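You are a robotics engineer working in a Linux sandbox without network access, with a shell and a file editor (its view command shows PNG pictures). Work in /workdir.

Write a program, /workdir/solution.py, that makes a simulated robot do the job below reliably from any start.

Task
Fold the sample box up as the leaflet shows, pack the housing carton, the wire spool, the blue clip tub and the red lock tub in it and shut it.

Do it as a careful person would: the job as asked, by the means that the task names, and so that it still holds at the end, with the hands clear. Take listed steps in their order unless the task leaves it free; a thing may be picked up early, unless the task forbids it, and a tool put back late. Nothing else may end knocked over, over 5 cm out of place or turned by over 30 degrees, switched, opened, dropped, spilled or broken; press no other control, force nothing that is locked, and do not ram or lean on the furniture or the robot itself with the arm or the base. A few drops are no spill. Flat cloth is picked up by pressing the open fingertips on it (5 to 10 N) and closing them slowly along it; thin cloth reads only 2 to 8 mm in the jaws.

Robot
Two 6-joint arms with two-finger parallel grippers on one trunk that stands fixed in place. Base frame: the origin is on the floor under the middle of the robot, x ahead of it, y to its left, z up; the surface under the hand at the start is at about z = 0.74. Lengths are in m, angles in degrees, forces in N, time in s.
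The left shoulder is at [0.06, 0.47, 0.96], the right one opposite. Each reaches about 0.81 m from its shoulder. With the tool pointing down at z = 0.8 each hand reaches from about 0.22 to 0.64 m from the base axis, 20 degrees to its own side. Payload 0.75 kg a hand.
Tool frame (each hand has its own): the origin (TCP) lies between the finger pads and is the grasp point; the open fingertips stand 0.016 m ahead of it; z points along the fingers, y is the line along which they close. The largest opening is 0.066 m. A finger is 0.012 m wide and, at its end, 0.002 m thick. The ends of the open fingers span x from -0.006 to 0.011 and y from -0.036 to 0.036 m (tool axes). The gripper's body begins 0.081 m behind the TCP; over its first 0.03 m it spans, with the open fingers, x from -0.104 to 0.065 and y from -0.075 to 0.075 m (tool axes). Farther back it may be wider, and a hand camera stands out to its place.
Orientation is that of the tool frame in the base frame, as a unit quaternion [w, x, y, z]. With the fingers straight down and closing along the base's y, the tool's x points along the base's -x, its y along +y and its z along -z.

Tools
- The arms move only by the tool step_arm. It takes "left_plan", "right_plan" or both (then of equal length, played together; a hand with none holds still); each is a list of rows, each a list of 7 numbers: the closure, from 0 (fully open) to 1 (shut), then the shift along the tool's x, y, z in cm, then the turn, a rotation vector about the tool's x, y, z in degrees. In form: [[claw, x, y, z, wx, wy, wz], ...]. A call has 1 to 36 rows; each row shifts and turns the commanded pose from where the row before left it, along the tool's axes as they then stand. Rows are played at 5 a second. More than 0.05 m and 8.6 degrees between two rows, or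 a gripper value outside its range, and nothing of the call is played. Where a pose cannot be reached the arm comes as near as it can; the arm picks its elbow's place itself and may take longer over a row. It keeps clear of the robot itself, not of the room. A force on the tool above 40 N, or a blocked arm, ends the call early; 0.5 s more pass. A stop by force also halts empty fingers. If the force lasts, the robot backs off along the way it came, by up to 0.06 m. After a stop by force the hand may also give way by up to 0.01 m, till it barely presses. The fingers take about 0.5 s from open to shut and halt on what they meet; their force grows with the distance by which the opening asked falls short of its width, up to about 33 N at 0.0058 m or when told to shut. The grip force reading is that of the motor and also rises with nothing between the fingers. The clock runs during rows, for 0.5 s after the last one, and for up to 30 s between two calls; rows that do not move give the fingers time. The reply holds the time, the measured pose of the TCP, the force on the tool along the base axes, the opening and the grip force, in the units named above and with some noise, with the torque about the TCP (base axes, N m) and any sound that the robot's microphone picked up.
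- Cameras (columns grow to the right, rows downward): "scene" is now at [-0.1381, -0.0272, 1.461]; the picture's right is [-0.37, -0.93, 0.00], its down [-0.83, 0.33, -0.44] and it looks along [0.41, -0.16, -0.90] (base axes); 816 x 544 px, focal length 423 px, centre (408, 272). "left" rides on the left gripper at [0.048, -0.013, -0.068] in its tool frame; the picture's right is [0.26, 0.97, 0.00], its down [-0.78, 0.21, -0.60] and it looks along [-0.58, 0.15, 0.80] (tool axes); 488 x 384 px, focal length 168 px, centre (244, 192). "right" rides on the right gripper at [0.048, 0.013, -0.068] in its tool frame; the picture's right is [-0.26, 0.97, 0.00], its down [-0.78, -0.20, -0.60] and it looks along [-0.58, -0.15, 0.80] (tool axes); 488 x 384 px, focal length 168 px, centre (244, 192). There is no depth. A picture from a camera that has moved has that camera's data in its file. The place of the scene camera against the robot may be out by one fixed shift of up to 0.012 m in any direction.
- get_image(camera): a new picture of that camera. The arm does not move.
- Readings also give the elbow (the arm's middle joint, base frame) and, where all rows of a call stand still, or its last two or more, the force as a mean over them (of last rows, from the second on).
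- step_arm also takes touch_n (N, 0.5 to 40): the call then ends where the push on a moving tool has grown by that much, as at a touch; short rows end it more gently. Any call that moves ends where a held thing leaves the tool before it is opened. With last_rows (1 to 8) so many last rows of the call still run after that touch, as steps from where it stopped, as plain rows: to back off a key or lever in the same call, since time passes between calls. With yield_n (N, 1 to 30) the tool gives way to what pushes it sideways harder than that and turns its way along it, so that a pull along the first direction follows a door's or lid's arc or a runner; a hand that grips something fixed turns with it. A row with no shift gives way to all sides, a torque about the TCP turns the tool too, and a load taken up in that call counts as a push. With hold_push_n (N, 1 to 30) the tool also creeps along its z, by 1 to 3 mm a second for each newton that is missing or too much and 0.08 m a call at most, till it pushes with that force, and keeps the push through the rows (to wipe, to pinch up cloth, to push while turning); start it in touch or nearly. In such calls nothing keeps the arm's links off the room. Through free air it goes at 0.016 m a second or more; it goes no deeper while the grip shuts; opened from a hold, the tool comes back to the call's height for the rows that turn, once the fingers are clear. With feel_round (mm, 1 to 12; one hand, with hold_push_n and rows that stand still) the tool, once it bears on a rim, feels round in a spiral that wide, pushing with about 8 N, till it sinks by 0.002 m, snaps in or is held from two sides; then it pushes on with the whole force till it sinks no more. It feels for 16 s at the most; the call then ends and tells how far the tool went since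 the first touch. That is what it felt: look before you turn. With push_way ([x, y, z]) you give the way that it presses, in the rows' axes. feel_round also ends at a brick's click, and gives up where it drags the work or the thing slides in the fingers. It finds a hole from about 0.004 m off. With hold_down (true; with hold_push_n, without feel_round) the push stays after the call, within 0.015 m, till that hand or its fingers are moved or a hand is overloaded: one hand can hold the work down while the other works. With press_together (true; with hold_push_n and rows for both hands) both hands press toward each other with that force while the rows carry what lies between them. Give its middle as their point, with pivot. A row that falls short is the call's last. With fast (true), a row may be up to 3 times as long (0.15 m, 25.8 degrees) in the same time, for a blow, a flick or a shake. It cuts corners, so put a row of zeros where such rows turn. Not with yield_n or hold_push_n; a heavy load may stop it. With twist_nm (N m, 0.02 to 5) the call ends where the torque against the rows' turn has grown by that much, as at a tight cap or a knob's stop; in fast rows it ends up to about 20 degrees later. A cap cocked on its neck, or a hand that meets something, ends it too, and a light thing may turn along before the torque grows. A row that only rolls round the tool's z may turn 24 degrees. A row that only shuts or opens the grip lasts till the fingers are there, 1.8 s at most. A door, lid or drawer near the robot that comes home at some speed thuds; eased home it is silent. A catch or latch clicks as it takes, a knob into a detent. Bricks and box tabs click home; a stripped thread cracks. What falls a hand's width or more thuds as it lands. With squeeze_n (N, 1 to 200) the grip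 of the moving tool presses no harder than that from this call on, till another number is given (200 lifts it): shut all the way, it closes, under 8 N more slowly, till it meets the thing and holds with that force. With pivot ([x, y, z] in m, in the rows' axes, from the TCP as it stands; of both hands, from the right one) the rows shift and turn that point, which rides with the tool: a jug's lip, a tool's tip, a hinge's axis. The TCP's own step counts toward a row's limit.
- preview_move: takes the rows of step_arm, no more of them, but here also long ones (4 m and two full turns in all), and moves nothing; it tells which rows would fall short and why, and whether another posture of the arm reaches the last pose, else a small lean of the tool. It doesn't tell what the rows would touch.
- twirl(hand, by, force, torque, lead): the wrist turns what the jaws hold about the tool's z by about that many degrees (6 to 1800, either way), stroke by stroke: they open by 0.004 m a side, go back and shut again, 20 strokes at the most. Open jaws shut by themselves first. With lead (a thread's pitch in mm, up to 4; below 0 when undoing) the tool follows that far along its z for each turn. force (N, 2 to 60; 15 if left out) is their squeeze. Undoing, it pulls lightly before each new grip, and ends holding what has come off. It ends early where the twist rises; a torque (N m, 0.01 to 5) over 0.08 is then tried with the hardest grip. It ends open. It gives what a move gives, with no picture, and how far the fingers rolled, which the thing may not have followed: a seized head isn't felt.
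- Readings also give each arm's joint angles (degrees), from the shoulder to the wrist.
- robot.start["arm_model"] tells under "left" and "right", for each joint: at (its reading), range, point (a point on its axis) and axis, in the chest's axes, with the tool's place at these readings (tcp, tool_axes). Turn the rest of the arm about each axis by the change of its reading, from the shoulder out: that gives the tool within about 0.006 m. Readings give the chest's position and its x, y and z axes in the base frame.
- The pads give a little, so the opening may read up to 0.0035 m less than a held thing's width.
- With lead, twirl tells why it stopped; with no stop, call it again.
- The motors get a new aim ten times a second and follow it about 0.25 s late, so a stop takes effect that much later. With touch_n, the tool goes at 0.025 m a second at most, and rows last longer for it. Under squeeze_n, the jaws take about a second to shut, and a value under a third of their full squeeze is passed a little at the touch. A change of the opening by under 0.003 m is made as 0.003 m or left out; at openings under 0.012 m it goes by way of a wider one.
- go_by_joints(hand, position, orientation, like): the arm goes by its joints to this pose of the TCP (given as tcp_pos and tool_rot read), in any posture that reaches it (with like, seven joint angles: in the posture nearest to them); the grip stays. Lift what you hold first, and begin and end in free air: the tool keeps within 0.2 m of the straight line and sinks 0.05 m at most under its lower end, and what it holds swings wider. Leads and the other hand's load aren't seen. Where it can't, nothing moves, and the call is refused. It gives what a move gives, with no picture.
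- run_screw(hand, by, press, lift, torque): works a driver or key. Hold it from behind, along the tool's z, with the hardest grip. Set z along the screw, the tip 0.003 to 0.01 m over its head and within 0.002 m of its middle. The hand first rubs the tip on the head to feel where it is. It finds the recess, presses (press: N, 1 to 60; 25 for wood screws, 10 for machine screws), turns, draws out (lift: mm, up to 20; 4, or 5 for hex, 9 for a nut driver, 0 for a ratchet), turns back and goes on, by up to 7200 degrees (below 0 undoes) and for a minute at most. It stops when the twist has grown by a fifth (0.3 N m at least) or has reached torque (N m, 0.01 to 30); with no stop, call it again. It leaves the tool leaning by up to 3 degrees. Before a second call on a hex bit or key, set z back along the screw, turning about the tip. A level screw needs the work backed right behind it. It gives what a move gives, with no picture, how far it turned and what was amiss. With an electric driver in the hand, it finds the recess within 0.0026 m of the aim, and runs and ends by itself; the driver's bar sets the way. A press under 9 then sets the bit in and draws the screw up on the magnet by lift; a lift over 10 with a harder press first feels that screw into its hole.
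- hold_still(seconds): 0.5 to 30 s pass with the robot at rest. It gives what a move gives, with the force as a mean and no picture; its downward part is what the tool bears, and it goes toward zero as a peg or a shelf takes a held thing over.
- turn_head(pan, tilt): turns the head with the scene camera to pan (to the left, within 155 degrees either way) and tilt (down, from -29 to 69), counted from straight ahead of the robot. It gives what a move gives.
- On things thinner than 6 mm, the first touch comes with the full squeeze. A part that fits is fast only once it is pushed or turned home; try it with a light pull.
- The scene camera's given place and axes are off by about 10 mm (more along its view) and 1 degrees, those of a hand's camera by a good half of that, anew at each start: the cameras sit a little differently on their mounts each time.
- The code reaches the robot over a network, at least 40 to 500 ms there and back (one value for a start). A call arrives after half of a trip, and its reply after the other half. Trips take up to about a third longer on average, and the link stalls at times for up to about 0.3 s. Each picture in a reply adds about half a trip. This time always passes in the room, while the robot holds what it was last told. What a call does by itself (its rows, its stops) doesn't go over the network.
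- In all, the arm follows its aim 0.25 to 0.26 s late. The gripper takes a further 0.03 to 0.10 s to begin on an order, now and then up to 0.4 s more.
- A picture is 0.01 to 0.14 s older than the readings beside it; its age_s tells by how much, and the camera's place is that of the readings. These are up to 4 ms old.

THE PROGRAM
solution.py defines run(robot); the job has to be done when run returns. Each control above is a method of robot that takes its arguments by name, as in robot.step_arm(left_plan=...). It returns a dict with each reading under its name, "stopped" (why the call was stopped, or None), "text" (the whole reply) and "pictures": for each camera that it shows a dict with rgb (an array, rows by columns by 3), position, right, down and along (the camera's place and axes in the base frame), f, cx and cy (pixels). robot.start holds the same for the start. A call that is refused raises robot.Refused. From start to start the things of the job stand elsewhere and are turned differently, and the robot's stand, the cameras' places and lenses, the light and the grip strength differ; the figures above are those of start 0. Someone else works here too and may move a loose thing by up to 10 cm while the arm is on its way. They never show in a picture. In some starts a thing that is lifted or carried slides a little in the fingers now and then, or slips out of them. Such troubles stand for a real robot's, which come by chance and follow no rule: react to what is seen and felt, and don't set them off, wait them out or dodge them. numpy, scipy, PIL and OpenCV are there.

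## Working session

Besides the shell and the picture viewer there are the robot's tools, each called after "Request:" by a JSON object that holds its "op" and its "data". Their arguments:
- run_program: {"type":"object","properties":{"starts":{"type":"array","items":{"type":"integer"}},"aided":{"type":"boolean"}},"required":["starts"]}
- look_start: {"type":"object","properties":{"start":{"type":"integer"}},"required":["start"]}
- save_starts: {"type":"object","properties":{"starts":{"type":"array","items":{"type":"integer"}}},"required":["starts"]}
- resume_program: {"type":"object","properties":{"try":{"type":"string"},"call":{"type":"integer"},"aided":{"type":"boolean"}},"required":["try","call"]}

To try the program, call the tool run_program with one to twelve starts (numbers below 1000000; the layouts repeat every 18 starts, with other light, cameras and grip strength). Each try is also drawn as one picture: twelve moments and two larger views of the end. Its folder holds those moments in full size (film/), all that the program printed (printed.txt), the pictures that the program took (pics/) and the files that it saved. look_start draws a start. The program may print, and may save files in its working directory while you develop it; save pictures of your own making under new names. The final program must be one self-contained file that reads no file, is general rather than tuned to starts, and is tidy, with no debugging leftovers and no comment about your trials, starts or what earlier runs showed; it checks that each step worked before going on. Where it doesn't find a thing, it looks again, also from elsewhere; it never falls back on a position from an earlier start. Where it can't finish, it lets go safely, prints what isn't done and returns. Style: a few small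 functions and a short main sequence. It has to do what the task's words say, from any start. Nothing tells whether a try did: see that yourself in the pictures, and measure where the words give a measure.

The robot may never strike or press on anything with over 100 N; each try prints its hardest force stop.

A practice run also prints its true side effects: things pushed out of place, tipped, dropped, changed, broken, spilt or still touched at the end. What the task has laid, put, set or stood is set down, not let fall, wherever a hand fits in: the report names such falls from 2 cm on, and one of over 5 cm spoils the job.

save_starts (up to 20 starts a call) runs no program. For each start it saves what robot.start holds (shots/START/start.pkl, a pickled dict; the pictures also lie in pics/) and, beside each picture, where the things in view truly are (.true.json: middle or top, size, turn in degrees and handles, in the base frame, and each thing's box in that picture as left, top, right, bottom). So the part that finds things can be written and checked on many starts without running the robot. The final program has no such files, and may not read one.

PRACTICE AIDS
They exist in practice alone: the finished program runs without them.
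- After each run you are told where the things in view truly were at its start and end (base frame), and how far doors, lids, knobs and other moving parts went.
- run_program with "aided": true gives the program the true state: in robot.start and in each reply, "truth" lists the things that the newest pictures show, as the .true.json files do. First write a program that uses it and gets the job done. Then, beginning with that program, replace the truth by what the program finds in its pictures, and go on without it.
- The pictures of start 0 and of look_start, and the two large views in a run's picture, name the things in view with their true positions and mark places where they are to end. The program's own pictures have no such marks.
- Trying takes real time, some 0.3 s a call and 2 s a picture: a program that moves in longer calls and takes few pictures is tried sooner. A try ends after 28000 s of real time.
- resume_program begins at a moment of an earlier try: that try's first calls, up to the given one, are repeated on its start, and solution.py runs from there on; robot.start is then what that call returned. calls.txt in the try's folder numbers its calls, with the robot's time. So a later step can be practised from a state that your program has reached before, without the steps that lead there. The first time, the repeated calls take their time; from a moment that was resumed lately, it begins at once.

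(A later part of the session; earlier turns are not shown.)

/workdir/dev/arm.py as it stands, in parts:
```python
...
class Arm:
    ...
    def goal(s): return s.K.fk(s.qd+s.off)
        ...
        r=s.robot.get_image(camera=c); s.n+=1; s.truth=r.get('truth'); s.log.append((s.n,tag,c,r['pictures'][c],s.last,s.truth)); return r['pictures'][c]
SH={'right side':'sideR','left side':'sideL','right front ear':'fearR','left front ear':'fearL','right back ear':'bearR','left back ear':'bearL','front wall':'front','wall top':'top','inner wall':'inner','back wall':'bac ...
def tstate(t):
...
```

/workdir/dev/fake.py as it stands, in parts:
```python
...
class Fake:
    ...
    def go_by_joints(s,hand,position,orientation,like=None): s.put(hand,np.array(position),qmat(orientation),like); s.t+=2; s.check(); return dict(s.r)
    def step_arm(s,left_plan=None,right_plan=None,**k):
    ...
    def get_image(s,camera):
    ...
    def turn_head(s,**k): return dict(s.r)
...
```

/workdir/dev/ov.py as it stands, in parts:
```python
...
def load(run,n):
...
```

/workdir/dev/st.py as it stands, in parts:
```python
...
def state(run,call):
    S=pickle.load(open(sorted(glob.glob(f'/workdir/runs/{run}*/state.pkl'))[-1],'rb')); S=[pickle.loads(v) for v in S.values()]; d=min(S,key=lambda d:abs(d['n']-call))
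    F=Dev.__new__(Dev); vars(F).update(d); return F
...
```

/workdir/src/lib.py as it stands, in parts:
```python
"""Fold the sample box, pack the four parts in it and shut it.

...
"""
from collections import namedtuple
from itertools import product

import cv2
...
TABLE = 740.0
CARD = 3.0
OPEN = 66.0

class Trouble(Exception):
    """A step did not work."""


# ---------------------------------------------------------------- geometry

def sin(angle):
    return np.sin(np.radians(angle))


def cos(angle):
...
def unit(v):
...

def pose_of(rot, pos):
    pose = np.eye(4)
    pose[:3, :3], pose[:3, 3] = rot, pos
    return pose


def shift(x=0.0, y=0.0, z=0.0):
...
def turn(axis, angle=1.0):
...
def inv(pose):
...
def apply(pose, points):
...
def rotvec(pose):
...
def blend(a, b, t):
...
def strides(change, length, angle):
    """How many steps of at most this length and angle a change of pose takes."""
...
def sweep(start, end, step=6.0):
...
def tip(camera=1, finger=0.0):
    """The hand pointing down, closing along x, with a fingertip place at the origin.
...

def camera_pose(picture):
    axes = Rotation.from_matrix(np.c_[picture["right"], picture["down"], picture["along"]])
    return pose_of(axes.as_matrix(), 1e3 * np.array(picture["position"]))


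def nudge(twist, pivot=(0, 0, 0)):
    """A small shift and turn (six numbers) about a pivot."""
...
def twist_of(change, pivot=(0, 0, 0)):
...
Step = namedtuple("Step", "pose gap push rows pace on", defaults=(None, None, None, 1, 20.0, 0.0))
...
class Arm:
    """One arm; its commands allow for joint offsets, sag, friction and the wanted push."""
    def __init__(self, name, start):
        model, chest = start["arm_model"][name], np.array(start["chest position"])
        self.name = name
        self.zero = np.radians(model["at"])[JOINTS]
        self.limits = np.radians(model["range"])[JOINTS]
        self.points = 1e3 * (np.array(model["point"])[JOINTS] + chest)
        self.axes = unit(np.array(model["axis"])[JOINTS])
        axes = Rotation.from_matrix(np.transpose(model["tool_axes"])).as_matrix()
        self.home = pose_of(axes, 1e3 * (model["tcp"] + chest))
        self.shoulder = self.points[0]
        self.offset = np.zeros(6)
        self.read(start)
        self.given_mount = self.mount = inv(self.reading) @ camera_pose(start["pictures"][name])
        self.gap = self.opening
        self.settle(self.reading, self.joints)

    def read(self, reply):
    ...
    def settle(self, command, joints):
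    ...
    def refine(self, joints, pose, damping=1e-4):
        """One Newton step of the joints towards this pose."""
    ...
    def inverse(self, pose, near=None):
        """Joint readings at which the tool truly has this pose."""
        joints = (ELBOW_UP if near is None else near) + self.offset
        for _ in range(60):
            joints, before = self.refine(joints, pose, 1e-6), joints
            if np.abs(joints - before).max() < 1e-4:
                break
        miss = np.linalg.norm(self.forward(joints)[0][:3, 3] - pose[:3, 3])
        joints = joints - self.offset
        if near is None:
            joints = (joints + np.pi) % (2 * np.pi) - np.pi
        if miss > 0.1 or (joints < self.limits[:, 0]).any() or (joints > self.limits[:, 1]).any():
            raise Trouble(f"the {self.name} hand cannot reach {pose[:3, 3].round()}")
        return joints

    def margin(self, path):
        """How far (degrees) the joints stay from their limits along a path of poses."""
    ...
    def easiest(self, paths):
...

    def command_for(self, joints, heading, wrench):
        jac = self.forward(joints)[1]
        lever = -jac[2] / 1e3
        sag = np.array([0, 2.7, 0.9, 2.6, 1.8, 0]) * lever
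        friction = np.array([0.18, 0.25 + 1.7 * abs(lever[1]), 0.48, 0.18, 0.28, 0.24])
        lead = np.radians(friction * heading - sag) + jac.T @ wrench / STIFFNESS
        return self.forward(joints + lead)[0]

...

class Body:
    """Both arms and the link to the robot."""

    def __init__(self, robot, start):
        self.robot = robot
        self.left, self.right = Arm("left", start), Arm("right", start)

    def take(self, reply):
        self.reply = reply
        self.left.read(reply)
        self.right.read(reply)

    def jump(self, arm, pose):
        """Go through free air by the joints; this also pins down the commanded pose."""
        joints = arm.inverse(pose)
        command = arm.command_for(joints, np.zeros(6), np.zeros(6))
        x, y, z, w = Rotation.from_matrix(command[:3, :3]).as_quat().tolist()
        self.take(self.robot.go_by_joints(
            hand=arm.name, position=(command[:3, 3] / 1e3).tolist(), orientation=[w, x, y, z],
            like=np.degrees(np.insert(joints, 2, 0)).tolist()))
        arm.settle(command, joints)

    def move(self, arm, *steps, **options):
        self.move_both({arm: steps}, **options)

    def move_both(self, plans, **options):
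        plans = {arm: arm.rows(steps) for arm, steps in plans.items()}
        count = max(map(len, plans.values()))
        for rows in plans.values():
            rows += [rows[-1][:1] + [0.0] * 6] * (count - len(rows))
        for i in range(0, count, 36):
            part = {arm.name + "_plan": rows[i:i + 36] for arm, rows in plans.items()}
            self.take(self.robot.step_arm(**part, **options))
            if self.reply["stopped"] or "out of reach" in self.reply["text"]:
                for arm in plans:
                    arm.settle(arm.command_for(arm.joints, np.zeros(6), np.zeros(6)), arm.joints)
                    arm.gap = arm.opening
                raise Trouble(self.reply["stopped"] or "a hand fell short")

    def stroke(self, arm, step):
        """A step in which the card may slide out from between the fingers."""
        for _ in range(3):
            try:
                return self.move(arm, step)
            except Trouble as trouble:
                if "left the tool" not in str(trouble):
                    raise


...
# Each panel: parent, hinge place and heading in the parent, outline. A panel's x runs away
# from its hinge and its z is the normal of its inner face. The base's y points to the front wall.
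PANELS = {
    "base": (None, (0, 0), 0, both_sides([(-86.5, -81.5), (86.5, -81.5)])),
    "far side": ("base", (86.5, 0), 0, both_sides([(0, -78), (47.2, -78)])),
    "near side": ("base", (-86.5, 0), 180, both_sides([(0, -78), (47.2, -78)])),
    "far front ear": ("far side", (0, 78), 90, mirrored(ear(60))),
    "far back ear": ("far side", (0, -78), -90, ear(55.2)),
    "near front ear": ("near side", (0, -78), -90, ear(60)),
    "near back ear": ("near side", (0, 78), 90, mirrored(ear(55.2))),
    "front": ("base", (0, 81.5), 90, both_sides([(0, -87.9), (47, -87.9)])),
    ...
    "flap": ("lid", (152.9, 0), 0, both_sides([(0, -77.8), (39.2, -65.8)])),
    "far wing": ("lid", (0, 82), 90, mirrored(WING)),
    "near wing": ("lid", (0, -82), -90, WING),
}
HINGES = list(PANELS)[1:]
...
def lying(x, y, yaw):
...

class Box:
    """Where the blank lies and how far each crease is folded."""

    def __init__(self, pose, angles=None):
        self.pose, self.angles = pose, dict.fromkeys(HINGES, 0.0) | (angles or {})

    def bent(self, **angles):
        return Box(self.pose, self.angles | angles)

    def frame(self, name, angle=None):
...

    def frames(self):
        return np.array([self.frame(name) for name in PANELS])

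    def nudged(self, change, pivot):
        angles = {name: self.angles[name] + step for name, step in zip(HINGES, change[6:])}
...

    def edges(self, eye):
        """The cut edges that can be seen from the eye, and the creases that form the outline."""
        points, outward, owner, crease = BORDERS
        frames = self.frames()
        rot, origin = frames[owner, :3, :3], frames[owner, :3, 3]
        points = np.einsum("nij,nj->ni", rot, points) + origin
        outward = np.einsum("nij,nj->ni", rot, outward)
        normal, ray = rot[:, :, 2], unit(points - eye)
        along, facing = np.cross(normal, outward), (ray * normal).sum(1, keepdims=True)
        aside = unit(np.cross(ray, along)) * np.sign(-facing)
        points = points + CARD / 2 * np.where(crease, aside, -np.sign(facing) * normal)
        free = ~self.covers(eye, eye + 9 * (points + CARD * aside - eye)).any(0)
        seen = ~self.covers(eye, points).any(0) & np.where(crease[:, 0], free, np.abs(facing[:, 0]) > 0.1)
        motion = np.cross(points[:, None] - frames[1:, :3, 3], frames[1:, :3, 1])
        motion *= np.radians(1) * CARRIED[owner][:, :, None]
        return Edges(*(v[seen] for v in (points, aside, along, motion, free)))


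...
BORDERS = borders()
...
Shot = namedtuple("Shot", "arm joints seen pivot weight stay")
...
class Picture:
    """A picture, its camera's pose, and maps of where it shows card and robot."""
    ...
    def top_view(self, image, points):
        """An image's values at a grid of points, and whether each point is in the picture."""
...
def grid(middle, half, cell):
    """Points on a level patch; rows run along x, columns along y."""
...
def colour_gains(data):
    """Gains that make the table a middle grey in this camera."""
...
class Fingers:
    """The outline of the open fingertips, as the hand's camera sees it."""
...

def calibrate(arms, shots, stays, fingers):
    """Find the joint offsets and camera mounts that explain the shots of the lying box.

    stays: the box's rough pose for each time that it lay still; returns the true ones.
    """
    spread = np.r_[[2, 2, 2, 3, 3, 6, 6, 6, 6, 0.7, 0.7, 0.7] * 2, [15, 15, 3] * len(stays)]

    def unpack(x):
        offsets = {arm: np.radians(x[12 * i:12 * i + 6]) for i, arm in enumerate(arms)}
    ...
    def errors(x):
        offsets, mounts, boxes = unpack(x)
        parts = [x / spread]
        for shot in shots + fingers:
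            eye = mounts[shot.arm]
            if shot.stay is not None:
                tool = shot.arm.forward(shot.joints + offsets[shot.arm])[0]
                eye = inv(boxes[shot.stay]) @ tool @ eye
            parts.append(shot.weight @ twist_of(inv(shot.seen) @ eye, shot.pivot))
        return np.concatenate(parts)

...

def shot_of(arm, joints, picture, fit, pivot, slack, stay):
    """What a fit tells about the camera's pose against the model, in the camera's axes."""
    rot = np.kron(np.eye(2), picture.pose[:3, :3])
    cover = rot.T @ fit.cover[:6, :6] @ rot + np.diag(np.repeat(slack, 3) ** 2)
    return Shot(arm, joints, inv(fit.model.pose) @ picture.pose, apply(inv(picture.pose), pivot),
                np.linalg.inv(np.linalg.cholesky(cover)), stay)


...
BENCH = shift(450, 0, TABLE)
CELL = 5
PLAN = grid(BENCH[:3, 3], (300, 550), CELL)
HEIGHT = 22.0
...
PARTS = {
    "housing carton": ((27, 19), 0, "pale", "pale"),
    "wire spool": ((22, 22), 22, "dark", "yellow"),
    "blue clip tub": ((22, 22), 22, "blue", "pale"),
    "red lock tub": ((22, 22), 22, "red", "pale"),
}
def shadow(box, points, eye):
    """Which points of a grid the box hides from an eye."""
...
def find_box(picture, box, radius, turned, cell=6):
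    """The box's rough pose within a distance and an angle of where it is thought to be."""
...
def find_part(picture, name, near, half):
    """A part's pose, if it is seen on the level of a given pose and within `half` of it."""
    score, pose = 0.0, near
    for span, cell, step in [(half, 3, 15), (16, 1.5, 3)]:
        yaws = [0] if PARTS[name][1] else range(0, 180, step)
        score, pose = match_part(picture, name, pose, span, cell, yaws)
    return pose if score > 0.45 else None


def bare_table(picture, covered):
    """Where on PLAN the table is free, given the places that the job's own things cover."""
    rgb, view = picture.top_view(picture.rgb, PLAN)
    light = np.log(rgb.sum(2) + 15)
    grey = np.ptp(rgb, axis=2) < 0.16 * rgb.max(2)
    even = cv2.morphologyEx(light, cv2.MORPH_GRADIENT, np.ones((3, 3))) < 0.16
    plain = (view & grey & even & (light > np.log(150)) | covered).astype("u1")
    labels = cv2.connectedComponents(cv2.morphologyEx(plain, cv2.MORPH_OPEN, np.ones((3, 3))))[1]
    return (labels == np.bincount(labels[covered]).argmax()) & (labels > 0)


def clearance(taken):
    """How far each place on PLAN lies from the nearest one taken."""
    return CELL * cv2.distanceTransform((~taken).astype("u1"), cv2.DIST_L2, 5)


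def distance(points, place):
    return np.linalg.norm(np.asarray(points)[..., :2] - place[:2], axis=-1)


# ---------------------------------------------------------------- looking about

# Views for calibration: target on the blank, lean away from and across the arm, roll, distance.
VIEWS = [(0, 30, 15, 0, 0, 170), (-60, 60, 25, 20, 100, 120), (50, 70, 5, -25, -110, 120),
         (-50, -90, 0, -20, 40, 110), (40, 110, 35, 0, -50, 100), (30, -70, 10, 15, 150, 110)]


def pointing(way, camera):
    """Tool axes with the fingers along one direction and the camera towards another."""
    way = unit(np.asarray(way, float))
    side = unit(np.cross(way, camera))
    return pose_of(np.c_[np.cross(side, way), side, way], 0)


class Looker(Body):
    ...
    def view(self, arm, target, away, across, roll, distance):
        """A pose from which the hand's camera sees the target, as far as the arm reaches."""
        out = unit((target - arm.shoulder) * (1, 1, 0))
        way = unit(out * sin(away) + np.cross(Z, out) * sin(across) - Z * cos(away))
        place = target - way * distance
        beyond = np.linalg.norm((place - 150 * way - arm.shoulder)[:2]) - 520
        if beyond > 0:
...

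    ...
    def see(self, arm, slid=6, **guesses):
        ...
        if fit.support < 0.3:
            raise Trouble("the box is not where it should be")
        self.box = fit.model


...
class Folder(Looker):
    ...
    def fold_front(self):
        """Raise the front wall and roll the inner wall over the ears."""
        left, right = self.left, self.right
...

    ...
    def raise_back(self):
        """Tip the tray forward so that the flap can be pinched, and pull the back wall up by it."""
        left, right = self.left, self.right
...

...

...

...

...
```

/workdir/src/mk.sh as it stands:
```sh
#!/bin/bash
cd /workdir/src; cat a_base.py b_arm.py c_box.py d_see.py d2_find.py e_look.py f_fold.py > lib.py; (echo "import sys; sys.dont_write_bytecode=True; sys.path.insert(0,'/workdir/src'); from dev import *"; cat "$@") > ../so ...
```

```bash
cd /workdir/src; python3 - <<'E'
s=open('a_base.py').read()
s=s.replace('from collections import namedtuple\n','from collections import namedtuple\nfrom contextlib import suppress\n')
s=s.replace('''def pose_of(rot, pos):''','''def distance(points, place):
    """The level distance of points from a place."""
    return np.linalg.norm(np.asarray(points)[..., :2] - place[:2], axis=-1)


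def pose_of(rot, pos):''').replace('\n\n\n\ndef camera_pose','\n\n\ndef camera_pose')
s=s.replace('''class Trouble(Exception):
    """A step did not work."""
''','''class Trouble(Exception):
    """A step did not work."""


def need(condition, complaint):
    if not condition:
        raise Trouble(complaint)
''')
open('a_base.py','w').write(s)

s=open('b_arm.py').read()
s=s.replace('''        self.gap = self.opening
        self.settle(self.reading, self.joints)
''','''        self.gap, self.way_back = self.opening, []
        self.settle(self.reading, self.joints)
''')
s=s.replace('''        if miss > 0.1 or (joints < self.limits[:, 0]).any() or (joints > self.limits[:, 1]).any():
            raise Trouble(f"the {self.name} hand cannot reach {pose[:3, 3].round()}")
''','''        need(miss < 0.1 and (self.limits[:, 0] < joints).all() and (joints < self.limits[:, 1]).all(),
             f"the {self.name} hand cannot reach {pose[:3, 3].round()}")
''')
s=s.replace('''    def command_for(self, joints, heading, wrench):''','''    def command_for(self, joints, heading=0.0, wrench=(0,) * 6):''')
a=s.index('class Body')
s=s[:a]+'''class Body:
    """Both arms and the link to the robot."""

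    def __init__(self, robot, start):
        self.robot = robot
        self.arms = self.left, self.right = Arm("left", start), Arm("right", start)

    def take(self, reply, moved):
        """Take in a reply; after a stop both arms are commanded to where they stand."""
        self.reply = reply
        for arm in self.arms:
            arm.read(reply)
        if reply["stopped"] or "out of reach" in reply["text"]:
            for arm in self.arms:
                arm.command = arm.command_for(arm.joints)
            for arm in moved:
                arm.settle(arm.command, arm.joints)
                arm.gap = arm.opening
            raise Trouble(reply["stopped"] or "a hand fell short")

    def jump(self, arm, pose):
        """Go through free air by the joints; this also pins down the commanded pose."""
        joints = arm.inverse(pose)
        command = arm.command_for(joints)
        x, y, z, w = Rotation.from_matrix(command[:3, :3]).as_quat().tolist()
        try:
            reply = self.robot.go_by_joints(
                hand=arm.name, position=(command[:3, 3] / 1e3).tolist(), orientation=[w, x, y, z],
                like=np.degrees(np.insert(joints, 2, 0)).tolist())
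        except self.robot.Refused as refusal:
            raise Trouble(str(refusal)) from None
        arm.settle(command, joints)
        self.take(reply, [arm])

    def move(self, arm, *steps, **options):
        self.move_both({arm: steps}, **options)

    def move_both(self, plans, **options):
        before = {arm: dict(vars(arm)) for arm in plans}
        try:
            plans = {arm: arm.rows(steps) for arm, steps in plans.items()}
        except Trouble:
            for arm in plans:
                vars(arm).update(before[arm])
            raise
        count = max(map(len, plans.values()))
        for rows in plans.values():
            rows += [rows[-1][:1] + [0.0] * 6] * (count - len(rows))
        for i in range(0, count, 36):
            part = {arm.name + "_plan": rows[i:i + 36] for arm, rows in plans.items()}
            self.take(self.robot.step_arm(**part, **options), plans)

    def stroke(self, arm, step, helper):
        """A step in which the card may slide out of the fingers while the helper holds the box."""
        for _ in range(4):
            try:
                return self.move(arm, step)
            except Trouble as trouble:
                need("left the tool" in str(trouble), str(trouble))
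                self.move(helper, Step(rows=2))

    def release(self, arm, gap=24):
        arm.way_back = []
        self.move(arm, Step(gap=gap, push=0, rows=3), Step(arm.aim @ shift(z=-60)),
                  Step(gap=60, rows=2))

    def park(self, *arms):
        for arm in arms or self.arms:
            spot = shift(230, 420 * np.sign(arm.shoulder[1]), 1060) @ turn(Z, 90) @ tip()
            if strides(inv(arm.aim) @ spot, 50, 20) > 1:
                self.jump(arm, spot)

    def let_go(self):
        """Set down what is held up, open the hands and lift them clear."""
        for arm in sorted(self.arms, key=lambda arm: len(arm.way_back)):
            if arm.way_back and arm.opening > 1:
                arm.gap = 0
                with suppress(Trouble):
                    self.move(arm, *[Step(pose, pace=10) for pose in arm.way_back])
            if arm.pose[2, 3] < TABLE + 220:
                with suppress(Trouble):
                    self.release(arm, np.clip(arm.opening + 14, 24, OPEN))
                with suppress(Trouble):
                    self.move(arm, Step(shift(z=70) @ arm.aim, push=0), squeeze_n=200)
'''
open('b_arm.py','w').write(s)

s=open('c_box.py').read()
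s=s.replace('''class Box:
''','''def levelled(pose):
    return lying(*pose[:2, 3], rotvec(pose)[2])


class Box:
''').replace('\n\n\n    def frames','\n\n    def frames')
s=s.replace('''    def edges(self, eye):
        """The cut''','''    def standing(self):
        """Points on the raised edges and creases."""
        points, _, owner, _ = BORDERS
        frames = self.frames()[owner]
        points = np.einsum("nij,nj->ni", frames[:, :3, :3], points) + frames[:, :3, 3]
        return points[points[:, 2] > TABLE + 15]

    def edges(self, eye):
        """The cut''')
open('c_box.py','w').write(s)

s=open('d2_find.py').read()
a=s.index('def bare_table')
s=s[:a]+'''def clearance(taken):
    """How far each place on PLAN lies from the nearest one taken."""
    return CELL * cv2.distanceTransform((~taken).astype("u1"), cv2.DIST_L2, 5)


def bare_table(picture, things):
    """Where on PLAN the table is seen bare: the plain grey patch that lies round these things."""
    rgb, view = picture.top_view(picture.rgb, PLAN)
    light = np.log(rgb.sum(2) + 15)
    grey = (np.ptp(rgb, axis=2) < 0.16 * rgb.max(2)) & (light > np.log(150))
    even = cv2.morphologyEx(light, cv2.MORPH_GRADIENT, np.ones((3, 3))) < 0.16
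    plain = cv2.morphologyEx((view & grey & even).astype("u1"), cv2.MORPH_OPEN, np.ones((3, 3)))
    labels = cv2.connectedComponents(plain)[1]
    return labels == np.bincount(labels[things], labels[things] > 0).argmax()
'''
s=s.replace('''    return pose if score > 0.45 else None''','''    return pose if score > (0.45 if PARTS[name][1] else 0.65) else None''')
open('d2_find.py','w').write(s)
E
cat > e_look.py <<'E'


# ---------------------------------------------------------------- looking about

# Views for calibration: target on the blank, lean away from and across the arm, roll, distance.
VIEWS = [(0, 30, 15, 0, 0, 170), (-60, 60, 25, 20, 100, 120), (50, 70, 5, -25, -110, 120),
         (-50, -90, 0, -20, 40, 110), (40, 110, 35, 0, -50, 100), (30, -70, 10, 15, 150, 110)]


def pointing(way, camera):
    """Tool axes with the fingers along one direction and the camera towards another."""
    side = unit(np.cross(way, camera))
    return pose_of(np.c_[np.cross(side, way), side, way], 0)


def viewpoint(arm, target, away, across, roll, span):
    """A pose from which the hand's camera sees the target, as far as the arm reaches."""
    out = unit((target - arm.shoulder) * (1, 1, 0))
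    way = unit(out * sin(away) + np.cross(Z, out) * sin(across) - Z * cos(away))
    place = target - way * span
    beyond = distance(place - 150 * way, arm.shoulder) - 520
    if beyond > 0:
        place = place - beyond * out + Z * min(beyond / 3, 60)
        way = unit(way + 0.6 * min(beyond / 150, 1) * out)
    return shift(*place) @ pointing(way, -out) @ turn(Z, roll)


def best_fit(picture, boxes, spread, pivot, reach):
    return max((picture.fit(box, spread, pivot, picture.card_edge, (reach, 16, 10, 6, 4, 3, 2))
                for box in boxes), key=lambda fit: fit.support)


class Looker(Body):
    """Knows where the box and the parts are."""

    def __init__(self, robot, start):
        super().__init__(robot, start)
        self.gains = {name: colour_gains(data) for name, data in start["pictures"].items()}
        self.shots, self.stays, self.fingers, self.brightest = [], [], {}, {}
        self.box, self.parts, self.packed = Box(lying(400, -150, 0)), {}, set()
        self.scene_error = np.eye(4)

    def picture(self, arm):
        data = self.robot.get_image(camera=arm.name)["pictures"][arm.name]
        arm.joints = arm.refine(arm.joints, camera_pose(data) @ inv(arm.given_mount))
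        return Picture(data, arm.pose @ arm.mount, self.gains[arm.name])

    def overview(self):
        self.park()
        data = self.robot.get_image(camera="scene")["pictures"]["scene"]
        return Picture(data, inv(self.scene_error) @ camera_pose(data), self.gains["scene"])

    def lookouts(self):
        """Pictures of the whole bench, from one place after the other."""
        yield self.overview()
        for arm in self.arms:
            self.jump(arm, viewpoint(arm, shift(y=arm.shoulder[1] / 4)[:3, 3] + (380, 0, TABLE),
                                     0, 0, 0, 260))
            picture = self.picture(arm)
            self.park(arm)
            yield picture

    def spread(self, slid, tilt, unsure=()):
        return np.r_[slid, slid, 3 * tilt, tilt, tilt, slid / 3,
                     [8 if name in unsure else 2 if self.box.angles[name] > 3 else 0.2
                      for name in HINGES]]

    def search(self, picture, radius=160, turned=32, tilt=0.4):
        """The box as a picture of the whole bench shows it."""
        rough = find_box(picture, Box(levelled(self.box.pose), self.box.angles), radius, turned)
        fit = best_fit(picture, [rough], self.spread(10, tilt), picture.pose[:3, 3], 16)
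        self.note_fit(None, picture, fit)
        return fit

    def take_stock(self):
        """Find the box and the loose parts; a part that is hidden stays where it was last seen."""
        found = False
        for picture in self.lookouts():
            if not found:
                fit = self.search(picture)
                found = fit.support > 0.45
                self.box = Box(levelled(fit.model.pose), self.box.angles) if found else self.box
            for name in PARTS.keys() - self.packed:
                area = (self.parts[name], 130) if name in self.parts else (BENCH, (240, 480))
                pose = find_part(picture, name, *area)
                if pose is not None:
                    self.parts[name] = pose
            if found and len(self.parts) == len(PARTS):
                return picture
        raise Trouble(f"not to be seen: {', '.join(PARTS.keys() - self.parts) or 'the box'}")

    def calibrate(self, views):
        """Look at the lying box from several postures and learn the arms' and cameras' errors."""
        before = self.search(self.overview(), *((160, 32) if self.stays else (350, 180)), 1.2)
        need(before.support > 0.45, "the box is not to be seen")
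        self.box = Box(levelled(before.model.pose), self.box.angles)
        self.stays.append(self.box.pose)
        earlier = list(self.shots)
        for arm in self.right, self.left:
            for x, y, *view in views:
                with suppress(Trouble):
                    self.jump(arm, viewpoint(arm, apply(self.box.pose, (x, y, 0)), *view))
                    self.shoot(arm)
            self.park(arm)
        picture = self.overview()
        after = best_fit(picture, [before.model], self.spread(2, 0.2), picture.pose[:3, 3], 16)
        if after.support < 0.45 or strides(inv(before.model.pose) @ after.model.pose, 3, 1) > 1:
            self.shots = earlier
            self.adjust()
            raise Trouble("the box moved while it was looked at")
        for arm in self.arms:
            need(sum(shot.arm is arm for shot in self.shots) > 2, f"the {arm.name} camera saw too little")
            self.find_fingers(arm, picture)
        self.adjust()
        self.scene_error = self.scene_error @ after.model.pose @ inv(self.box.pose)

    def shoot(self, arm):
        """Add a picture of the box to the calibration."""
        picture, pivot = self.picture(arm), arm.pose[:3, 3]
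        self.brightest[arm] = np.maximum(self.brightest.get(arm, 0), picture.rgb)
        known = sum(shot.arm is arm for shot in self.shots) > 2
        boxes = [self.box] if known else [self.box, find_box(picture, self.box, 70, 12)]
        spread = np.r_[np.repeat([4, 1.5] if known else [12, 4], 3), self.spread(0, 0)[6:]]
        fit = best_fit(picture, boxes, spread, pivot, 24)
        self.note_fit(arm, picture, fit)
        if fit.support > 0.4:
            self.shots.append(shot_of(arm, picture, fit, pivot, (0.5, 0.17), len(self.stays) - 1))
            self.adjust()

    def find_fingers(self, arm, picture):
        """Place the hand's camera against its open fingers, which stay dark in all its pictures."""
        if arm not in self.fingers:
            picture = Picture(self.robot.start["pictures"][arm.name], arm.mount)
            picture.rgb = self.brightest[arm]
            fit = picture.fit(Fingers(np.eye(4)), np.repeat([4, 0.7], 3), 0 * Z, picture.finger_edge)
            self.note_fit(arm, picture, fit)
            self.fingers[arm] = shot_of(arm, picture, fit, 0 * Z, (0.2, 0.1), None)

    def adjust(self):
        self.stays = explain(self.arms, self.shots + list(self.fingers.values()), self.stays)
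        self.box = Box(self.stays[-1], self.box.angles)

    def note_fit(self, *a):
        pass

    def glance(self, arm, slid=6, **guesses):
        """Update the box if the hand's picture shows it well; guesses: likely angles of creases."""
        picture, box = self.picture(arm), Box(levelled(self.box.pose), self.box.angles)
        boxes = [box.bent(**dict(zip(guesses, angles))) for angles in product(*guesses.values())]
        fit = best_fit(picture, boxes, self.spread(slid, 0.4, guesses), arm.pose[:3, 3], 4 * slid)
        self.note_fit(arm, picture, fit)
        if fit.support > 0.35:
            self.box = fit.model
        return fit.support > 0.35

    def see(self, arm, slid=6, **guesses):
        need(self.glance(arm, slid, **guesses), "the box is not where it should be")

    def inspect(self, arm, y, **guesses):
        """See the box from well above its near side."""
        self.jump(arm, self.box.pose @ shift(-70, y, 200) @ turn(Z, 90) @ tip())
        self.see(arm, **guesses)
E
python3 - <<'E'
s=open('/workdir/src/d_see.py').read()
s=s.replace('def calibrate(arms, shots, stays, fingers):','def explain(arms, shots, stays):').replace('for shot in shots + fingers:','for shot in shots:')
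s=s.replace('def shot_of(arm, joints, picture','def shot_of(arm, picture').replace('Shot(arm, joints, inv','Shot(arm, arm.joints, inv')
open('/workdir/src/d_see.py','w').write(s)
s=open('/workdir/src/e_look.py').read()
s=s.replace('self.find_fingers(arm, picture)','self.find_fingers(arm)').replace('def find_fingers(self, arm, picture)','def find_fingers(self, arm)')
s=s.replace('''viewpoint(arm, shift(y=arm.shoulder[1] / 4)[:3, 3] + (380, 0, TABLE),
                                     0, 0, 0, 260))''','''viewpoint(arm, np.r_[380, arm.shoulder[1] / 4, TABLE], 0, 0, 0, 260))''')
open('/workdir/src/e_look.py','w').write(s)
E
python3 -c "
from lib import *
def pointing(way, camera):
    side = unit(np.cross(way, camera))
    return pose_of(np.c_[np.cross(side, way), side, way], 0)
print(pointing(-Z,-X).round(2),(turn(Z,90)@tip()).round(2))"
```

```text
[[-1.  0. -0.  0.]
 [ 0.  1. -0.  0.]
 [ 0.  0. -1.  0.]
 [ 0.  0.  0.  1.]] [[-1.   0.   0.   3.4]
 [ 0.   1.   0.  -0. ]
 [ 0.   0.  -1.  16. ]
 [ 0.   0.   0.   1. ]]
```

```bash
cd /workdir/src; python3 - <<'E'
s=open('e_look.py').read()
s=s.replace('''        self.brightest[arm] = np.maximum(self.brightest.get(arm, 0), picture.rgb)
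''','''        brightest = self.brightest.setdefault(arm, picture)
        brightest.rgb = np.maximum(brightest.rgb, picture.rgb)
''').replace('''            picture = Picture(self.robot.start["pictures"][arm.name], arm.mount)
            picture.rgb = self.brightest[arm]
''','''            picture = self.brightest[arm]
            picture.pose = arm.mount
''')
open('e_look.py','w').write(s)
E
cat > f_pack.py <<'E'


# ---------------------------------------------------------------- moving the parts

# Places in the tray, in the order in which they are filled.
SLOTS = dict(zip(["blue clip tub", "red lock tub", "wire spool", "housing carton"],
                 [(33, -34), (-33, -34), (33, 29), (-33, 29)]))
ABOVE = 1e5 * Z


def facing(place, arm):
    """A pose at this place whose -y points to the arm's shoulder."""
    dx, dy, _ = arm.shoulder - place
    return shift(*place) @ turn(Z, np.degrees(np.arctan2(dx, -dy)))


def holding(lean, tilt):
    """The hand round a part at the origin, closing along x and leaning to -y and to x."""
    return shift(z=7 + 0.4 * abs(tilt)) @ turn(X, lean) @ turn(Y, tilt) @ tip(-1)


class Packer(Looker):
    """Clears the parts out of the box's way and packs them."""

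    def places(self, but, names=PARTS):
        return [self.parts[name][:3, 3] for name in names if name != but]

    def carriage(self, start, goal):
        """A part's way from one pose to another, as low as the things on the table allow."""
        edges, way = self.box.standing(), []
        for pose in [blend(start, goal, t) for t in np.linspace(0, 1, 9)]:
            near = edges[distance(edges, pose[:3, 3]) < 80]
            way.append(shift(z=near[:, 2].max(initial=TABLE + HEIGHT) + 12 - pose[2, 3]) @ pose)
        return [start, *way, goal]

    def choose_grip(self, arm, name, goal):
        """How to turn the hand on a part, and hold it, so that it can be taken to the goal."""
        part, edges = self.parts[name], self.box.standing()
        straight = facing(part[:3, 3], arm)
        poses = ([straight @ turn(Z, yaw) for yaw in range(-120, 121, 20)] if PARTS[name][1]
                 else [part @ turn(Z, yaw) for yaw in (90, -90)])

        def cost(pose):
            room = min(min(distance(edges, finger).min(initial=99) - 8,
                           distance(self.places(name), finger).min() - 28)
                       for finger in apply(pose, [36 * X, -36 * X]))
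            return abs(rotvec(inv(straight) @ pose)[2]) + 20 * max(0, 10 - room)

        poses = sorted(poses, key=cost)[:3]
        for tilts, lean, pose in product([[0], [10, -10]], (0, 12, 22, 30, 37), poses):
            for hold in [holding(lean, tilt) for tilt in tilts]:
                way = [shift(z=70) @ pose, *self.carriage(pose, goal)]
                if arm.margin([step @ hold for step in way]) > 7:
                    return pose, hold
        raise Trouble(f"the {name} is out of reach")

    def spot(self, arm, name, level):
        """Update a part's place from the hand's picture; returns by how much it changed."""
        before = self.parts.pop(name)
        pose = find_part(self.picture(arm), name, shift(*before[:2, 3], level), 110)
        self.note_part(name, pose)
        need(pose is not None, f"the {name} is not where it should be")
        self.parts[name] = pose
        return distance(pose[:3, 3], before[:3, 3])

    def note_part(self, *a):
        pass

    def pick(self, arm, name, goal):
        """Look at a part from above and grip it; returns its pose and the hand's hold on it."""
        for _ in range(3):
            pose, hold = self.choose_grip(arm, name, goal)
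            self.jump(arm, shift(z=85) @ pose @ hold)
            self.move(arm, Step(shift(z=65) @ pose @ hold, OPEN))
            if self.spot(arm, name, pose[2, 3]) < 25:
                break
        seen = self.parts[name]
        error = 0 if PARTS[name][1] else (rotvec(inv(pose) @ seen)[2] % 180) - 90
        pose = pose_of((pose @ turn(Z, error))[:3, :3], seen[:3, 3])
        self.move(arm, Step(shift(z=35) @ pose @ hold), Step(pose @ hold, pace=10), Step(rows=2))
        need(arm.pose[2, 3] < arm.aim[2, 3] + 7, f"a finger came down on the {name}")
        self.move(arm, Step(gap=0, rows=4), Step(rows=2))
        need(-8 < arm.opening - 2 * PARTS[name][0][1] < 4, f"the hand missed the {name}")
        return pose, hold

    def move_part(self, arm, name, goal):
        pose, hold = self.pick(arm, name, goal)
        way = [step @ hold for step in self.carriage(pose, goal)]
        arm.way_back = way[-2::-1]
        self.move(arm, Step(way[1], pace=12), *map(Step, way[2:-1]),
                  Step(shift(z=25) @ way[-1], pace=12), Step(rows=2))
        need(arm.opening > 25 and arm.pose[2, 3] < arm.aim[2, 3] + 8, f"the {name} did not get there")
        self.move(arm, Step(shift(z=-1) @ way[-1], pace=8), Step(rows=2))
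        arm.way_back, self.parts[name] = [], goal
        self.move(arm, Step(gap=arm.opening + 13, rows=3), Step(rows=1),
                  Step(shift(z=30) @ way[-1], pace=12), Step(shift(z=80) @ way[-1]), Step(gap=OPEN))

    def room(self, stations):
        """Where on PLAN a part would be in the way of the box or the hands at these stations."""
        taken = np.zeros(PLAN.shape[:2], bool)
        for start, end in zip([self.box] + stations, stations):
            for t in np.linspace(0, 1, 6):
                taken |= shadow(Box(blend(start.pose, end.pose, t), start.angles), PLAN, ABOVE)
        x, y, _ = np.moveaxis(apply(inv(stations[-1].pose), PLAN), -1, 0)
        return (clearance(taken) < 40) | (np.abs(x + 20) < 90) & (y > 0) & (y < 275)

    def free_place(self, arm, name, room):
        """A bare place for a part, out of the room and within easy reach of the left hand."""
        stretch = distance(PLAN, self.left.shoulder)
        cost = (0.3 * distance(PLAN, self.parts[name][:3, 3]) + (np.abs(stretch - 430) - 100).clip(0)
                + 300 * (clearance(room) < 12))
        free = ((clearance(~self.table) > 42) & (clearance(shadow(self.box, PLAN, ABOVE)) > 40)
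                & (distance(PLAN, arm.shoulder) < 690) & (PLAN[..., 0] > 285))
        for place in self.places(name):
            free &= distance(PLAN, place) > 74
        need(free.any(), f"there is no room for the {name}")
        return PLAN[free][cost[free].argmin()]

    def clear_way(self, stations):
        """Move the parts that are in the way, or beyond the left hand's reach, to free places."""
        room = self.room(stations)
        for _ in range(3 * len(PARTS)):
            stretch = {name: distance(pose[:3, 3], self.left.shoulder)
                       for name, pose in self.parts.items() if name not in self.packed}
            names = [name for name in stretch if not self.in_tray(name) and (
                stretch[name] > 700 or room.flat[distance(PLAN, self.parts[name][:3, 3]).argmin()])]
            if not names:
                return self.park()
            name = min(names, key=stretch.get)
            arm, other = self.arms if stretch[name] < 700 else self.arms[::-1]
            self.park(other)
            self.move_part(arm, name, facing(self.free_place(arm, name, room), arm))
        raise Trouble("the parts could not be cleared away")

    def in_tray(self, name, slack=30):
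        x, y, _ = apply(inv(self.box.pose), self.parts[name][:3, 3])
        return self.box.angles["front"] > 80 and abs(x) < 50 + slack and abs(y + 5) < 44 + slack

    def free_slot(self, name):
        """The part's own place in the tray, or the nearest that the others leave free."""
        slots = grid((0, -4, CARD / 2), (44, 38), 2).reshape(-1, 3)
        cost, slots = distance(slots, SLOTS[name]), apply(self.box.pose, slots)
        for place in self.places(name):
            cost += 5 * (60 - distance(slots, place)).clip(0)
        return pose_of(levelled(self.box.pose)[:3, :3], slots[cost.argmin()]) @ turn(Z, 180)

    def pack(self):
        """Put each part in the tray, clear of the walls, and see that it lies there."""
        self.inspect(self.left, 20)
        for name in SLOTS:
            if not self.in_tray(name, 0):
                self.move_part(self.left, name, self.free_slot(name))
                self.spot(self.left, name, TABLE + CARD)
                need(self.in_tray(name, 0), f"the {name} is not in the box")
                self.glance(self.left, 3)
        self.packed = set(PARTS)
E
cat > g_fold.py <<'E'


# ---------------------------------------------------------------- folding

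def pinching(panel, reach, along=0.0, camera=1, slant=0.0):
    """The hand taking a panel by its faces, its fingertips `reach` from the hinge."""
    return panel @ shift(reach, along) @ turn(Z, slant) @ turn(Y, 90) @ tip(camera)


def length_of(name):
    return max(x for x, _ in PANELS[name][3])


def sprung(angle):
    """Where a crease comes to rest after a fold to this angle."""
    return max(0.0, 0.56 * (angle - 9))


def between(start, end, count):
    return np.linspace(start, end, count + 1)[1:]


class Folder(Packer):
    """Makes the folds."""

    def expect(self, names, angle):
        self.box = self.box.bent(**dict.fromkeys(names, angle))

    def holds(self, arm, layers=1):
        need(CARD * layers - 2.3 < arm.opening < 1.5 + 3.6 * layers, f"the {arm.name} hand lost the card")

    def grasp(self, arm, grip, layers=1):
        """Pinch a standing panel; grip gives the hand's pose for the box as last seen."""
        self.jump(arm, grip() @ shift(z=-75))
        self.move(arm, Step(grip() @ shift(z=-60), 40))
        self.glance(arm, 4)
        self.move(arm, Step(grip() @ shift(z=-30)), Step(grip(), pace=10), Step(gap=0, rows=4),
                  Step(rows=2))
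        self.holds(arm, layers)

    def roll(self, arm, held, start, most, end, rows=25, push=None):
        """Roll a pinched panel over, keep it there so that the crease sets, and bring it back."""
        self.move(arm, *[Step(held(angle), push=push) for angle in sweep(start, most)], Step(rows=rows))
        self.holds(arm)
        self.move(arm, *[Step(held(angle)) for angle in sweep(most, end)], Step(push=0))

    def hold_side(self, arm, name, along):
        def held(camera):
            return pinching(self.box.frame(name, 88), 24, along, camera)

        camera = arm.easiest({c: [held(c)] for c in (1, -1)})
        self.grasp(arm, lambda: held(camera))

    def carry(self, arm, goal):
        """Move the box that the hand holds."""
        end = goal @ inv(levelled(self.box.pose)) @ arm.aim
        self.move(arm, Step(shift(z=2) @ end, pace=12), Step(end))
        self.box = Box(goal, self.box.angles)

    def slide(self, goal):
        """Press the open fingertips on the blank and drag it."""
        arm = self.right
        spots = {(y, yaw): shift(0, y, CARD / 2) @ turn(Z, yaw) @ tip()
                 for y in (-45, -200) for yaw in (0, 90, 180)}
        spot = next((spot for spot in spots.values() if arm.margin(
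            [shift(z=90) @ self.box.pose @ spot, self.box.pose @ spot, goal @ spot]) > 7), None)
        need(spot is not None, "the box is out of reach")
        self.jump(arm, shift(z=90) @ self.box.pose @ spot)
        self.move(arm, Step(shift(z=70) @ self.box.pose @ spot, OPEN))
        self.see(arm)
        self.move(arm, Step(self.box.pose @ spot, pace=12), Step(push=9, rows=3),
                  Step(goal @ spot, pace=10), Step(rows=2), Step(push=0, rows=2),
                  Step(shift(z=90) @ goal @ spot))
        self.box = Box(goal, self.box.angles)

    def bring(self, goal):
        """Get the box to where the next folds are made."""
        for _ in range(4):
            if strides(inv(goal) @ self.box.pose, 20, 8) < 1:
                return
            if self.box.angles["near side"] > 50:
                self.hold_side(self.right, "near side", 20)
                self.carry(self.right, goal)
                self.release(self.right)
            else:
                self.slide(goal)
            self.take_stock()
        raise Trouble("the box could not be moved")

    # the side walls

    def flip(self, arm, name, along, camera):
        """Pin the crease with one finger, squeeze the panel's edge with the other, roll it up."""
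        rest = self.box.angles[name]
        press, squeeze, rolls = (17, 12, (8, 17, 30)) if rest < 8 else (11, 8, (22, 45))
        gap = min(OPEN, length_of(name) + 9)

        def hand(x, z, lean, gap):
            crease = self.box.frame(name, 0) @ shift(x, along, z + CARD / 2)
            return crease @ turn(Y, -lean) @ tip(camera, -gap / 2)

        self.move(arm, Step(hand(-2.5, 0, -3.2, gap), gap, pace=9),
                  Step(push=press + 3, on=-camera * gap / 5, rows=2))
        self.move(arm, Step(gap=0), Step(rows=2), squeeze_n=squeeze)
        x = apply(inv(self.box.frame(name, 0)) @ arm.pose, (0, -camera * arm.opening / 2, 16))[0]
        for lean in rolls:
            self.move(arm, Step(hand(x, 0, lean, arm.opening), push=press,
                                on=-0.45 * camera * arm.opening, rows=3))
            if arm.opening < length_of(name) * cos(rest) - 9:
                break
        arm.gap = gap = arm.opening
        self.move(arm, Step(push=4, rows=2),
                  Step(hand(x, 4, lean, gap + 6), gap + 6, push=0, rows=2),
                  Step(hand(x, 8, lean, gap + 16), gap + 16, rows=2),
                  Step(hand(x, 50, 0, gap + 16)), squeeze_n=200)
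        self.see(arm, **{name: (rest, sprung(rest + lean + 3))})

    def take_wall(self, arm, name, along, camera):
        """Close the jaws on a slightly raised wall, which stands it up; returns the grip's reach."""
        angle, length = self.box.angles[name], length_of(name)
        lean = np.clip(43 - angle, 0, 15)
        edge = self.box.frame(name) @ shift(length, along) @ turn(Y, angle + lean)
        depth = min((length * sin(angle) - 1) / cos(lean), (length - 10) * sin(angle + lean), 26)
        gap = depth * cos(angle + lean) / sin(angle + lean) + 16
        around = edge @ shift(6, 0, -depth) @ tip(camera, gap / 2)
        standing = pinching(self.box.frame(name, 90 - lean), length - 1 - depth, along, camera)
        self.move(arm, Step(around @ shift(z=-35), gap), Step(around, pace=8),
                  Step(standing, 8, rows=7), Step(gap=0, rows=3), Step(rows=2))
        self.holds(arm)
        return apply(inv(self.box.pose) @ arm.pose, (3.4, 0, 16))[2] / cos(lean)

    def fold_side(self, name, along, camera, goal):
        """Work a side wall up from the table, fold it over and take the box on to the goal by it."""
        arm = self.right
        over = self.box.frame(name, 0) @ shift(25, along, 45 + self.box.angles[name] / 3) @ tip(camera)
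        self.jump(arm, shift(z=25) @ over)
        self.move(arm, Step(over, OPEN))
        self.see(arm)
        for _ in range(8):
            if self.box.angles[name] < 26:
                self.flip(arm, name, along, camera)
        need(self.box.angles[name] >= 26, f"the {name} would not come up")
        reach = self.take_wall(arm, name, along, camera)
        self.roll(arm, lambda angle: pinching(self.box.frame(name, angle), reach, along, camera),
                  75, 136, 80, 40, 3)
        self.expect([name], 78)
        self.carry(arm, goal)
        self.release(arm)
        self.see(arm, **{name: (40, 75)})
        need(self.box.angles[name] > 58, f"the {name} does not stay up")

    # the ears

    def pin(self, arm, y, lean=0, force=12):
        """Hold the blank down with the fingertips, the hand leaning to its own side."""
        side = np.sign(arm.shoulder[1])
        down = shift(0, y, CARD / 2) @ turn(X, -lean * side) @ tip(-side)
        self.jump(arm, shift(z=110) @ self.box.pose @ down)
        self.move(arm, Step(shift(z=80) @ self.box.pose @ down, 60))
        self.see(arm)
        self.move(arm, Step(self.box.pose @ down, 0, pace=12), Step(push=force, rows=2))

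    def unpin(self, arm):
        self.move(arm, Step(push=0), Step(shift(z=100) @ arm.aim))

    def fold_ear(self, arm, name):
        """Pinch an ear from above and roll it well past its place."""
        side, up = PANELS[name][0], np.sign(PANELS[name][3][0][1])

        def held(angle, camera):
            panel = self.box.bent(**{side: 87}).frame(name, angle)
            return pinching(panel, 33, 24 * up, camera, 90 * up)

        start = self.box.angles[name]
        camera = arm.easiest({c: [held(a, c) for a in (start, 80, 146)] for c in (1, -1)})
        self.grasp(arm, lambda: held(start, camera))
        self.roll(arm, lambda angle: held(angle, camera), start, 146, 84)
        self.expect([name], 80)
        self.release(arm)
        self.see(arm, **{name: (0, 45, 80)})
        need(self.box.angles[name] > 58, f"the {name} does not stay folded")

    def fold_ears(self, arm, names, helper, y):
        self.pin(helper, y)
        for name in names:
            if self.box.angles[name] < 58:
                self.fold_ear(arm, name)
        self.unpin(helper)

    # the front wall

    def at_front(self, x, z, lean, gap, along=0):
        """The left hand leaning outward, its inner fingertip placed from the front crease."""
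        return self.box.frame("front", 0) @ shift(x, along, z) @ turn(Y, lean) @ tip(1, -gap / 2)

    def pushing(self, front, top, inner, lean, gap, force, along=0):
        """That fingertip pushing on the inner wall, with the three creases at these angles."""
        wall = self.box.bent(front=front, top=top, inner=inner).frame("inner")
        x, _, z = apply(inv(self.box.frame("front", 0)) @ wall, (26, 0, -3))
        return Step(self.at_front(x, z, lean, gap, along), gap, force * wall[:3, 2], pace=7)

    def lift_front(self):
        """Lift the blank by a side, get a finger under the front wall and bend it up."""
        left, right = self.arms
        self.jump(left, self.at_front(130, 90, 42, 0, 35))
        self.hold_side(right, "near side", 30)
        right.way_back = [right.aim]
        self.move_both({right: [Step(shift(z=60) @ right.aim, pace=8)],
                        left: [Step(self.at_front(125, 10, 42, 0, 35), 0, pace=10)]})
        self.move(left, Step(self.at_front(72, 9, 42, 0, 35), pace=8))
        self.move_both({right: [Step(right.way_back[0], rows=8), Step(push=10, rows=2)],
                        left: [Step(rows=3), self.pushing(20, 4, 4, 42, 0, 1, 35)._replace(rows=6)]})
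        self.move(left, *[self.pushing(a, 5, 4, 42, 0, a / 30, 35) for a in (32, 45, 60)], Step(rows=5),
                  Step(self.at_front(105, 35, 42, 0, 35), push=0, pace=12),
                  Step(self.at_front(135, 60, 42, 0)))
        self.release(right)
        self.see(right, front=(0, 30))
        need(self.box.angles["front"] > 14, "the front wall would not come up")

    def roll_front(self):
        """Push the front wall up, roll the inner wall over the ears and pull it down and home."""
        left, right = self.arms
        self.pin(right, -36, 22, 15)
        self.move(left, Step(self.at_front(115, 20, 40, 0), 0, pace=12), self.pushing(22, 1, 1, 40, 0, 0),
                  *[self.pushing(a, 5, 4, 40, 0, a / 30) for a in (35, 50, 65)])
        self.move(left, *[self.pushing(*way) for way in [
            (80, 6, 5, 40, 30, 3), (90, 12, 8, 40, 38, 3), (90, 30, 12, 40, 38, 4)]])
        for way in [(86, 52, 13, 38, 46, 4), (79, 75, 15, 34, 50, 5), (79, 88, 24, 28, 50, 5)]:
            self.stroke(left, self.pushing(*way), right)
        for *place, gap, down in [(-36.5, 35.5, 25, 42, 5), (-32.5, 25, 12, 36, 7),
                                  (-26.5, 12, 0, 30, 8), (-15.5, 11, 0, 17, 2)]:
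            self.stroke(left, Step(self.at_front(*place, gap), gap, down, pace=5), right)
        self.move(left, Step(gap=0, push=0), Step(rows=4))
        self.holds(left, 3)
        self.move(left, Step(self.at_front(-6.8, 13, 0, 0), rows=5), Step(rows=3))
        self.release(left, 30)
        self.unpin(right)
        self.park(right)

    def fold_front(self):
        """Fold the double front wall and press its tabs into their slots."""
        left = self.left
        if self.box.angles["front"] < 14:
            self.lift_front()
        else:
            self.jump(left, self.at_front(135, 90, 42, 0))
        self.roll_front()
        top = self.box.pose @ shift(0, 77, 48.5) @ tip()
        self.move(left, Step(shift(z=25) @ top, 0), Step(top, pace=8), Step(push=18, rows=8),
                  Step(rows=3))
        self.move(left, Step(push=0), Step(shift(z=60) @ top, 60))
        self.inspect(left, 20, front=(50, 90), top=(55, 90), inner=(35, 90))
        need(self.box.angles["front"] > 80, "the front wall did not lock")
        self.expect(["front", "top", "inner", "near side", "far side", "near front ear",
                     "far front ear"], 90)

    # the lid

    def raise_back(self):
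        """Tip the tray forward so that the flap can be pinched, and pull the back wall up by it."""
        left, right = self.arms
        level, grip = self.box, left.aim
        edge = level.pose @ shift(0, 83, -CARD / 2)

        def tipped(angle):
            return edge @ turn(X, -angle) @ inv(edge)

        def flap(tilt, back, lid, camera):
            box = Box(tipped(tilt) @ level.pose, level.angles).bent(back=back, lid=lid)
            return pinching(box.frame("flap"), 16, 0, camera)

        hanging, raised, upright = (35, -6, -3), (0, 50, 4), (0, 88, 14)
        camera = right.easiest({c: [flap(*way, c) for way in (hanging, raised, upright)]
                                for c in (1, -1)})
        left.way_back = [grip]
        self.move(left, *[Step(tipped(angle) @ grip) for angle in sweep(0, 35, 4)])
        self.jump(right, flap(*hanging, camera) @ shift(z=-70))
        self.move(right, Step(flap(*hanging, camera) @ shift(z=-30), OPEN),
                  Step(flap(*hanging, camera), pace=10), Step(gap=0, rows=4), Step(rows=2))
        self.holds(right)
        way = between(hanging, raised, 13)
        self.move_both({left: [Step(tipped(angle) @ grip) for angle, *_ in way] + [Step(push=12, rows=2)],
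                        right: [Step(flap(*angles, camera), pace=40) for angles in way]})
        left.way_back = []
        self.move(right, *[Step(flap(*angles, camera)) for angles in between(raised, upright, 11)],
                  Step(rows=10))
        self.holds(right)
        self.move(right, *[Step(flap(*angles, camera)) for angles in between(upright, (0, 42, 8), 11)])
        self.box = self.box.bent(back=40, lid=8)
        self.release(right, 50)

    def fold_wing(self, name):
        """Pinch a wing from its front end and roll it right over, so that it stays square."""
        arm, up = self.right, np.sign(PANELS[name][3][0][1])
        self.inspect(arm, -150, back=(20, 40))

        def held(angle, camera, **angles):
            return pinching(self.box.bent(**angles).frame(name, angle), 31, 121 * up, camera, 74 * up)

        start = self.box.angles[name]
        camera = arm.easiest({c: [held(start, c), *[held(a, c, back=45) for a in (70, 165, 90)]]
                              for c in (1, -1)})
        self.grasp(arm, lambda: held(start, camera))
        self.roll(arm, lambda angle: held(angle, camera, back=45), start, 165, 95, 40)
        self.move(arm, Step(held(90, camera)))
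        self.expect([name], 90)
        self.release(arm, 30)

    def fold_flap(self):
        """Pinch the flap, lay the lid back on the table and roll the flap over."""
        arm = self.right
        self.inspect(arm, -150, back=(20, 40))

        def held(back, lid, flap, camera):
            return pinching(self.box.bent(back=back, lid=lid).frame("flap", flap), 16, 0, camera)

        def resting():
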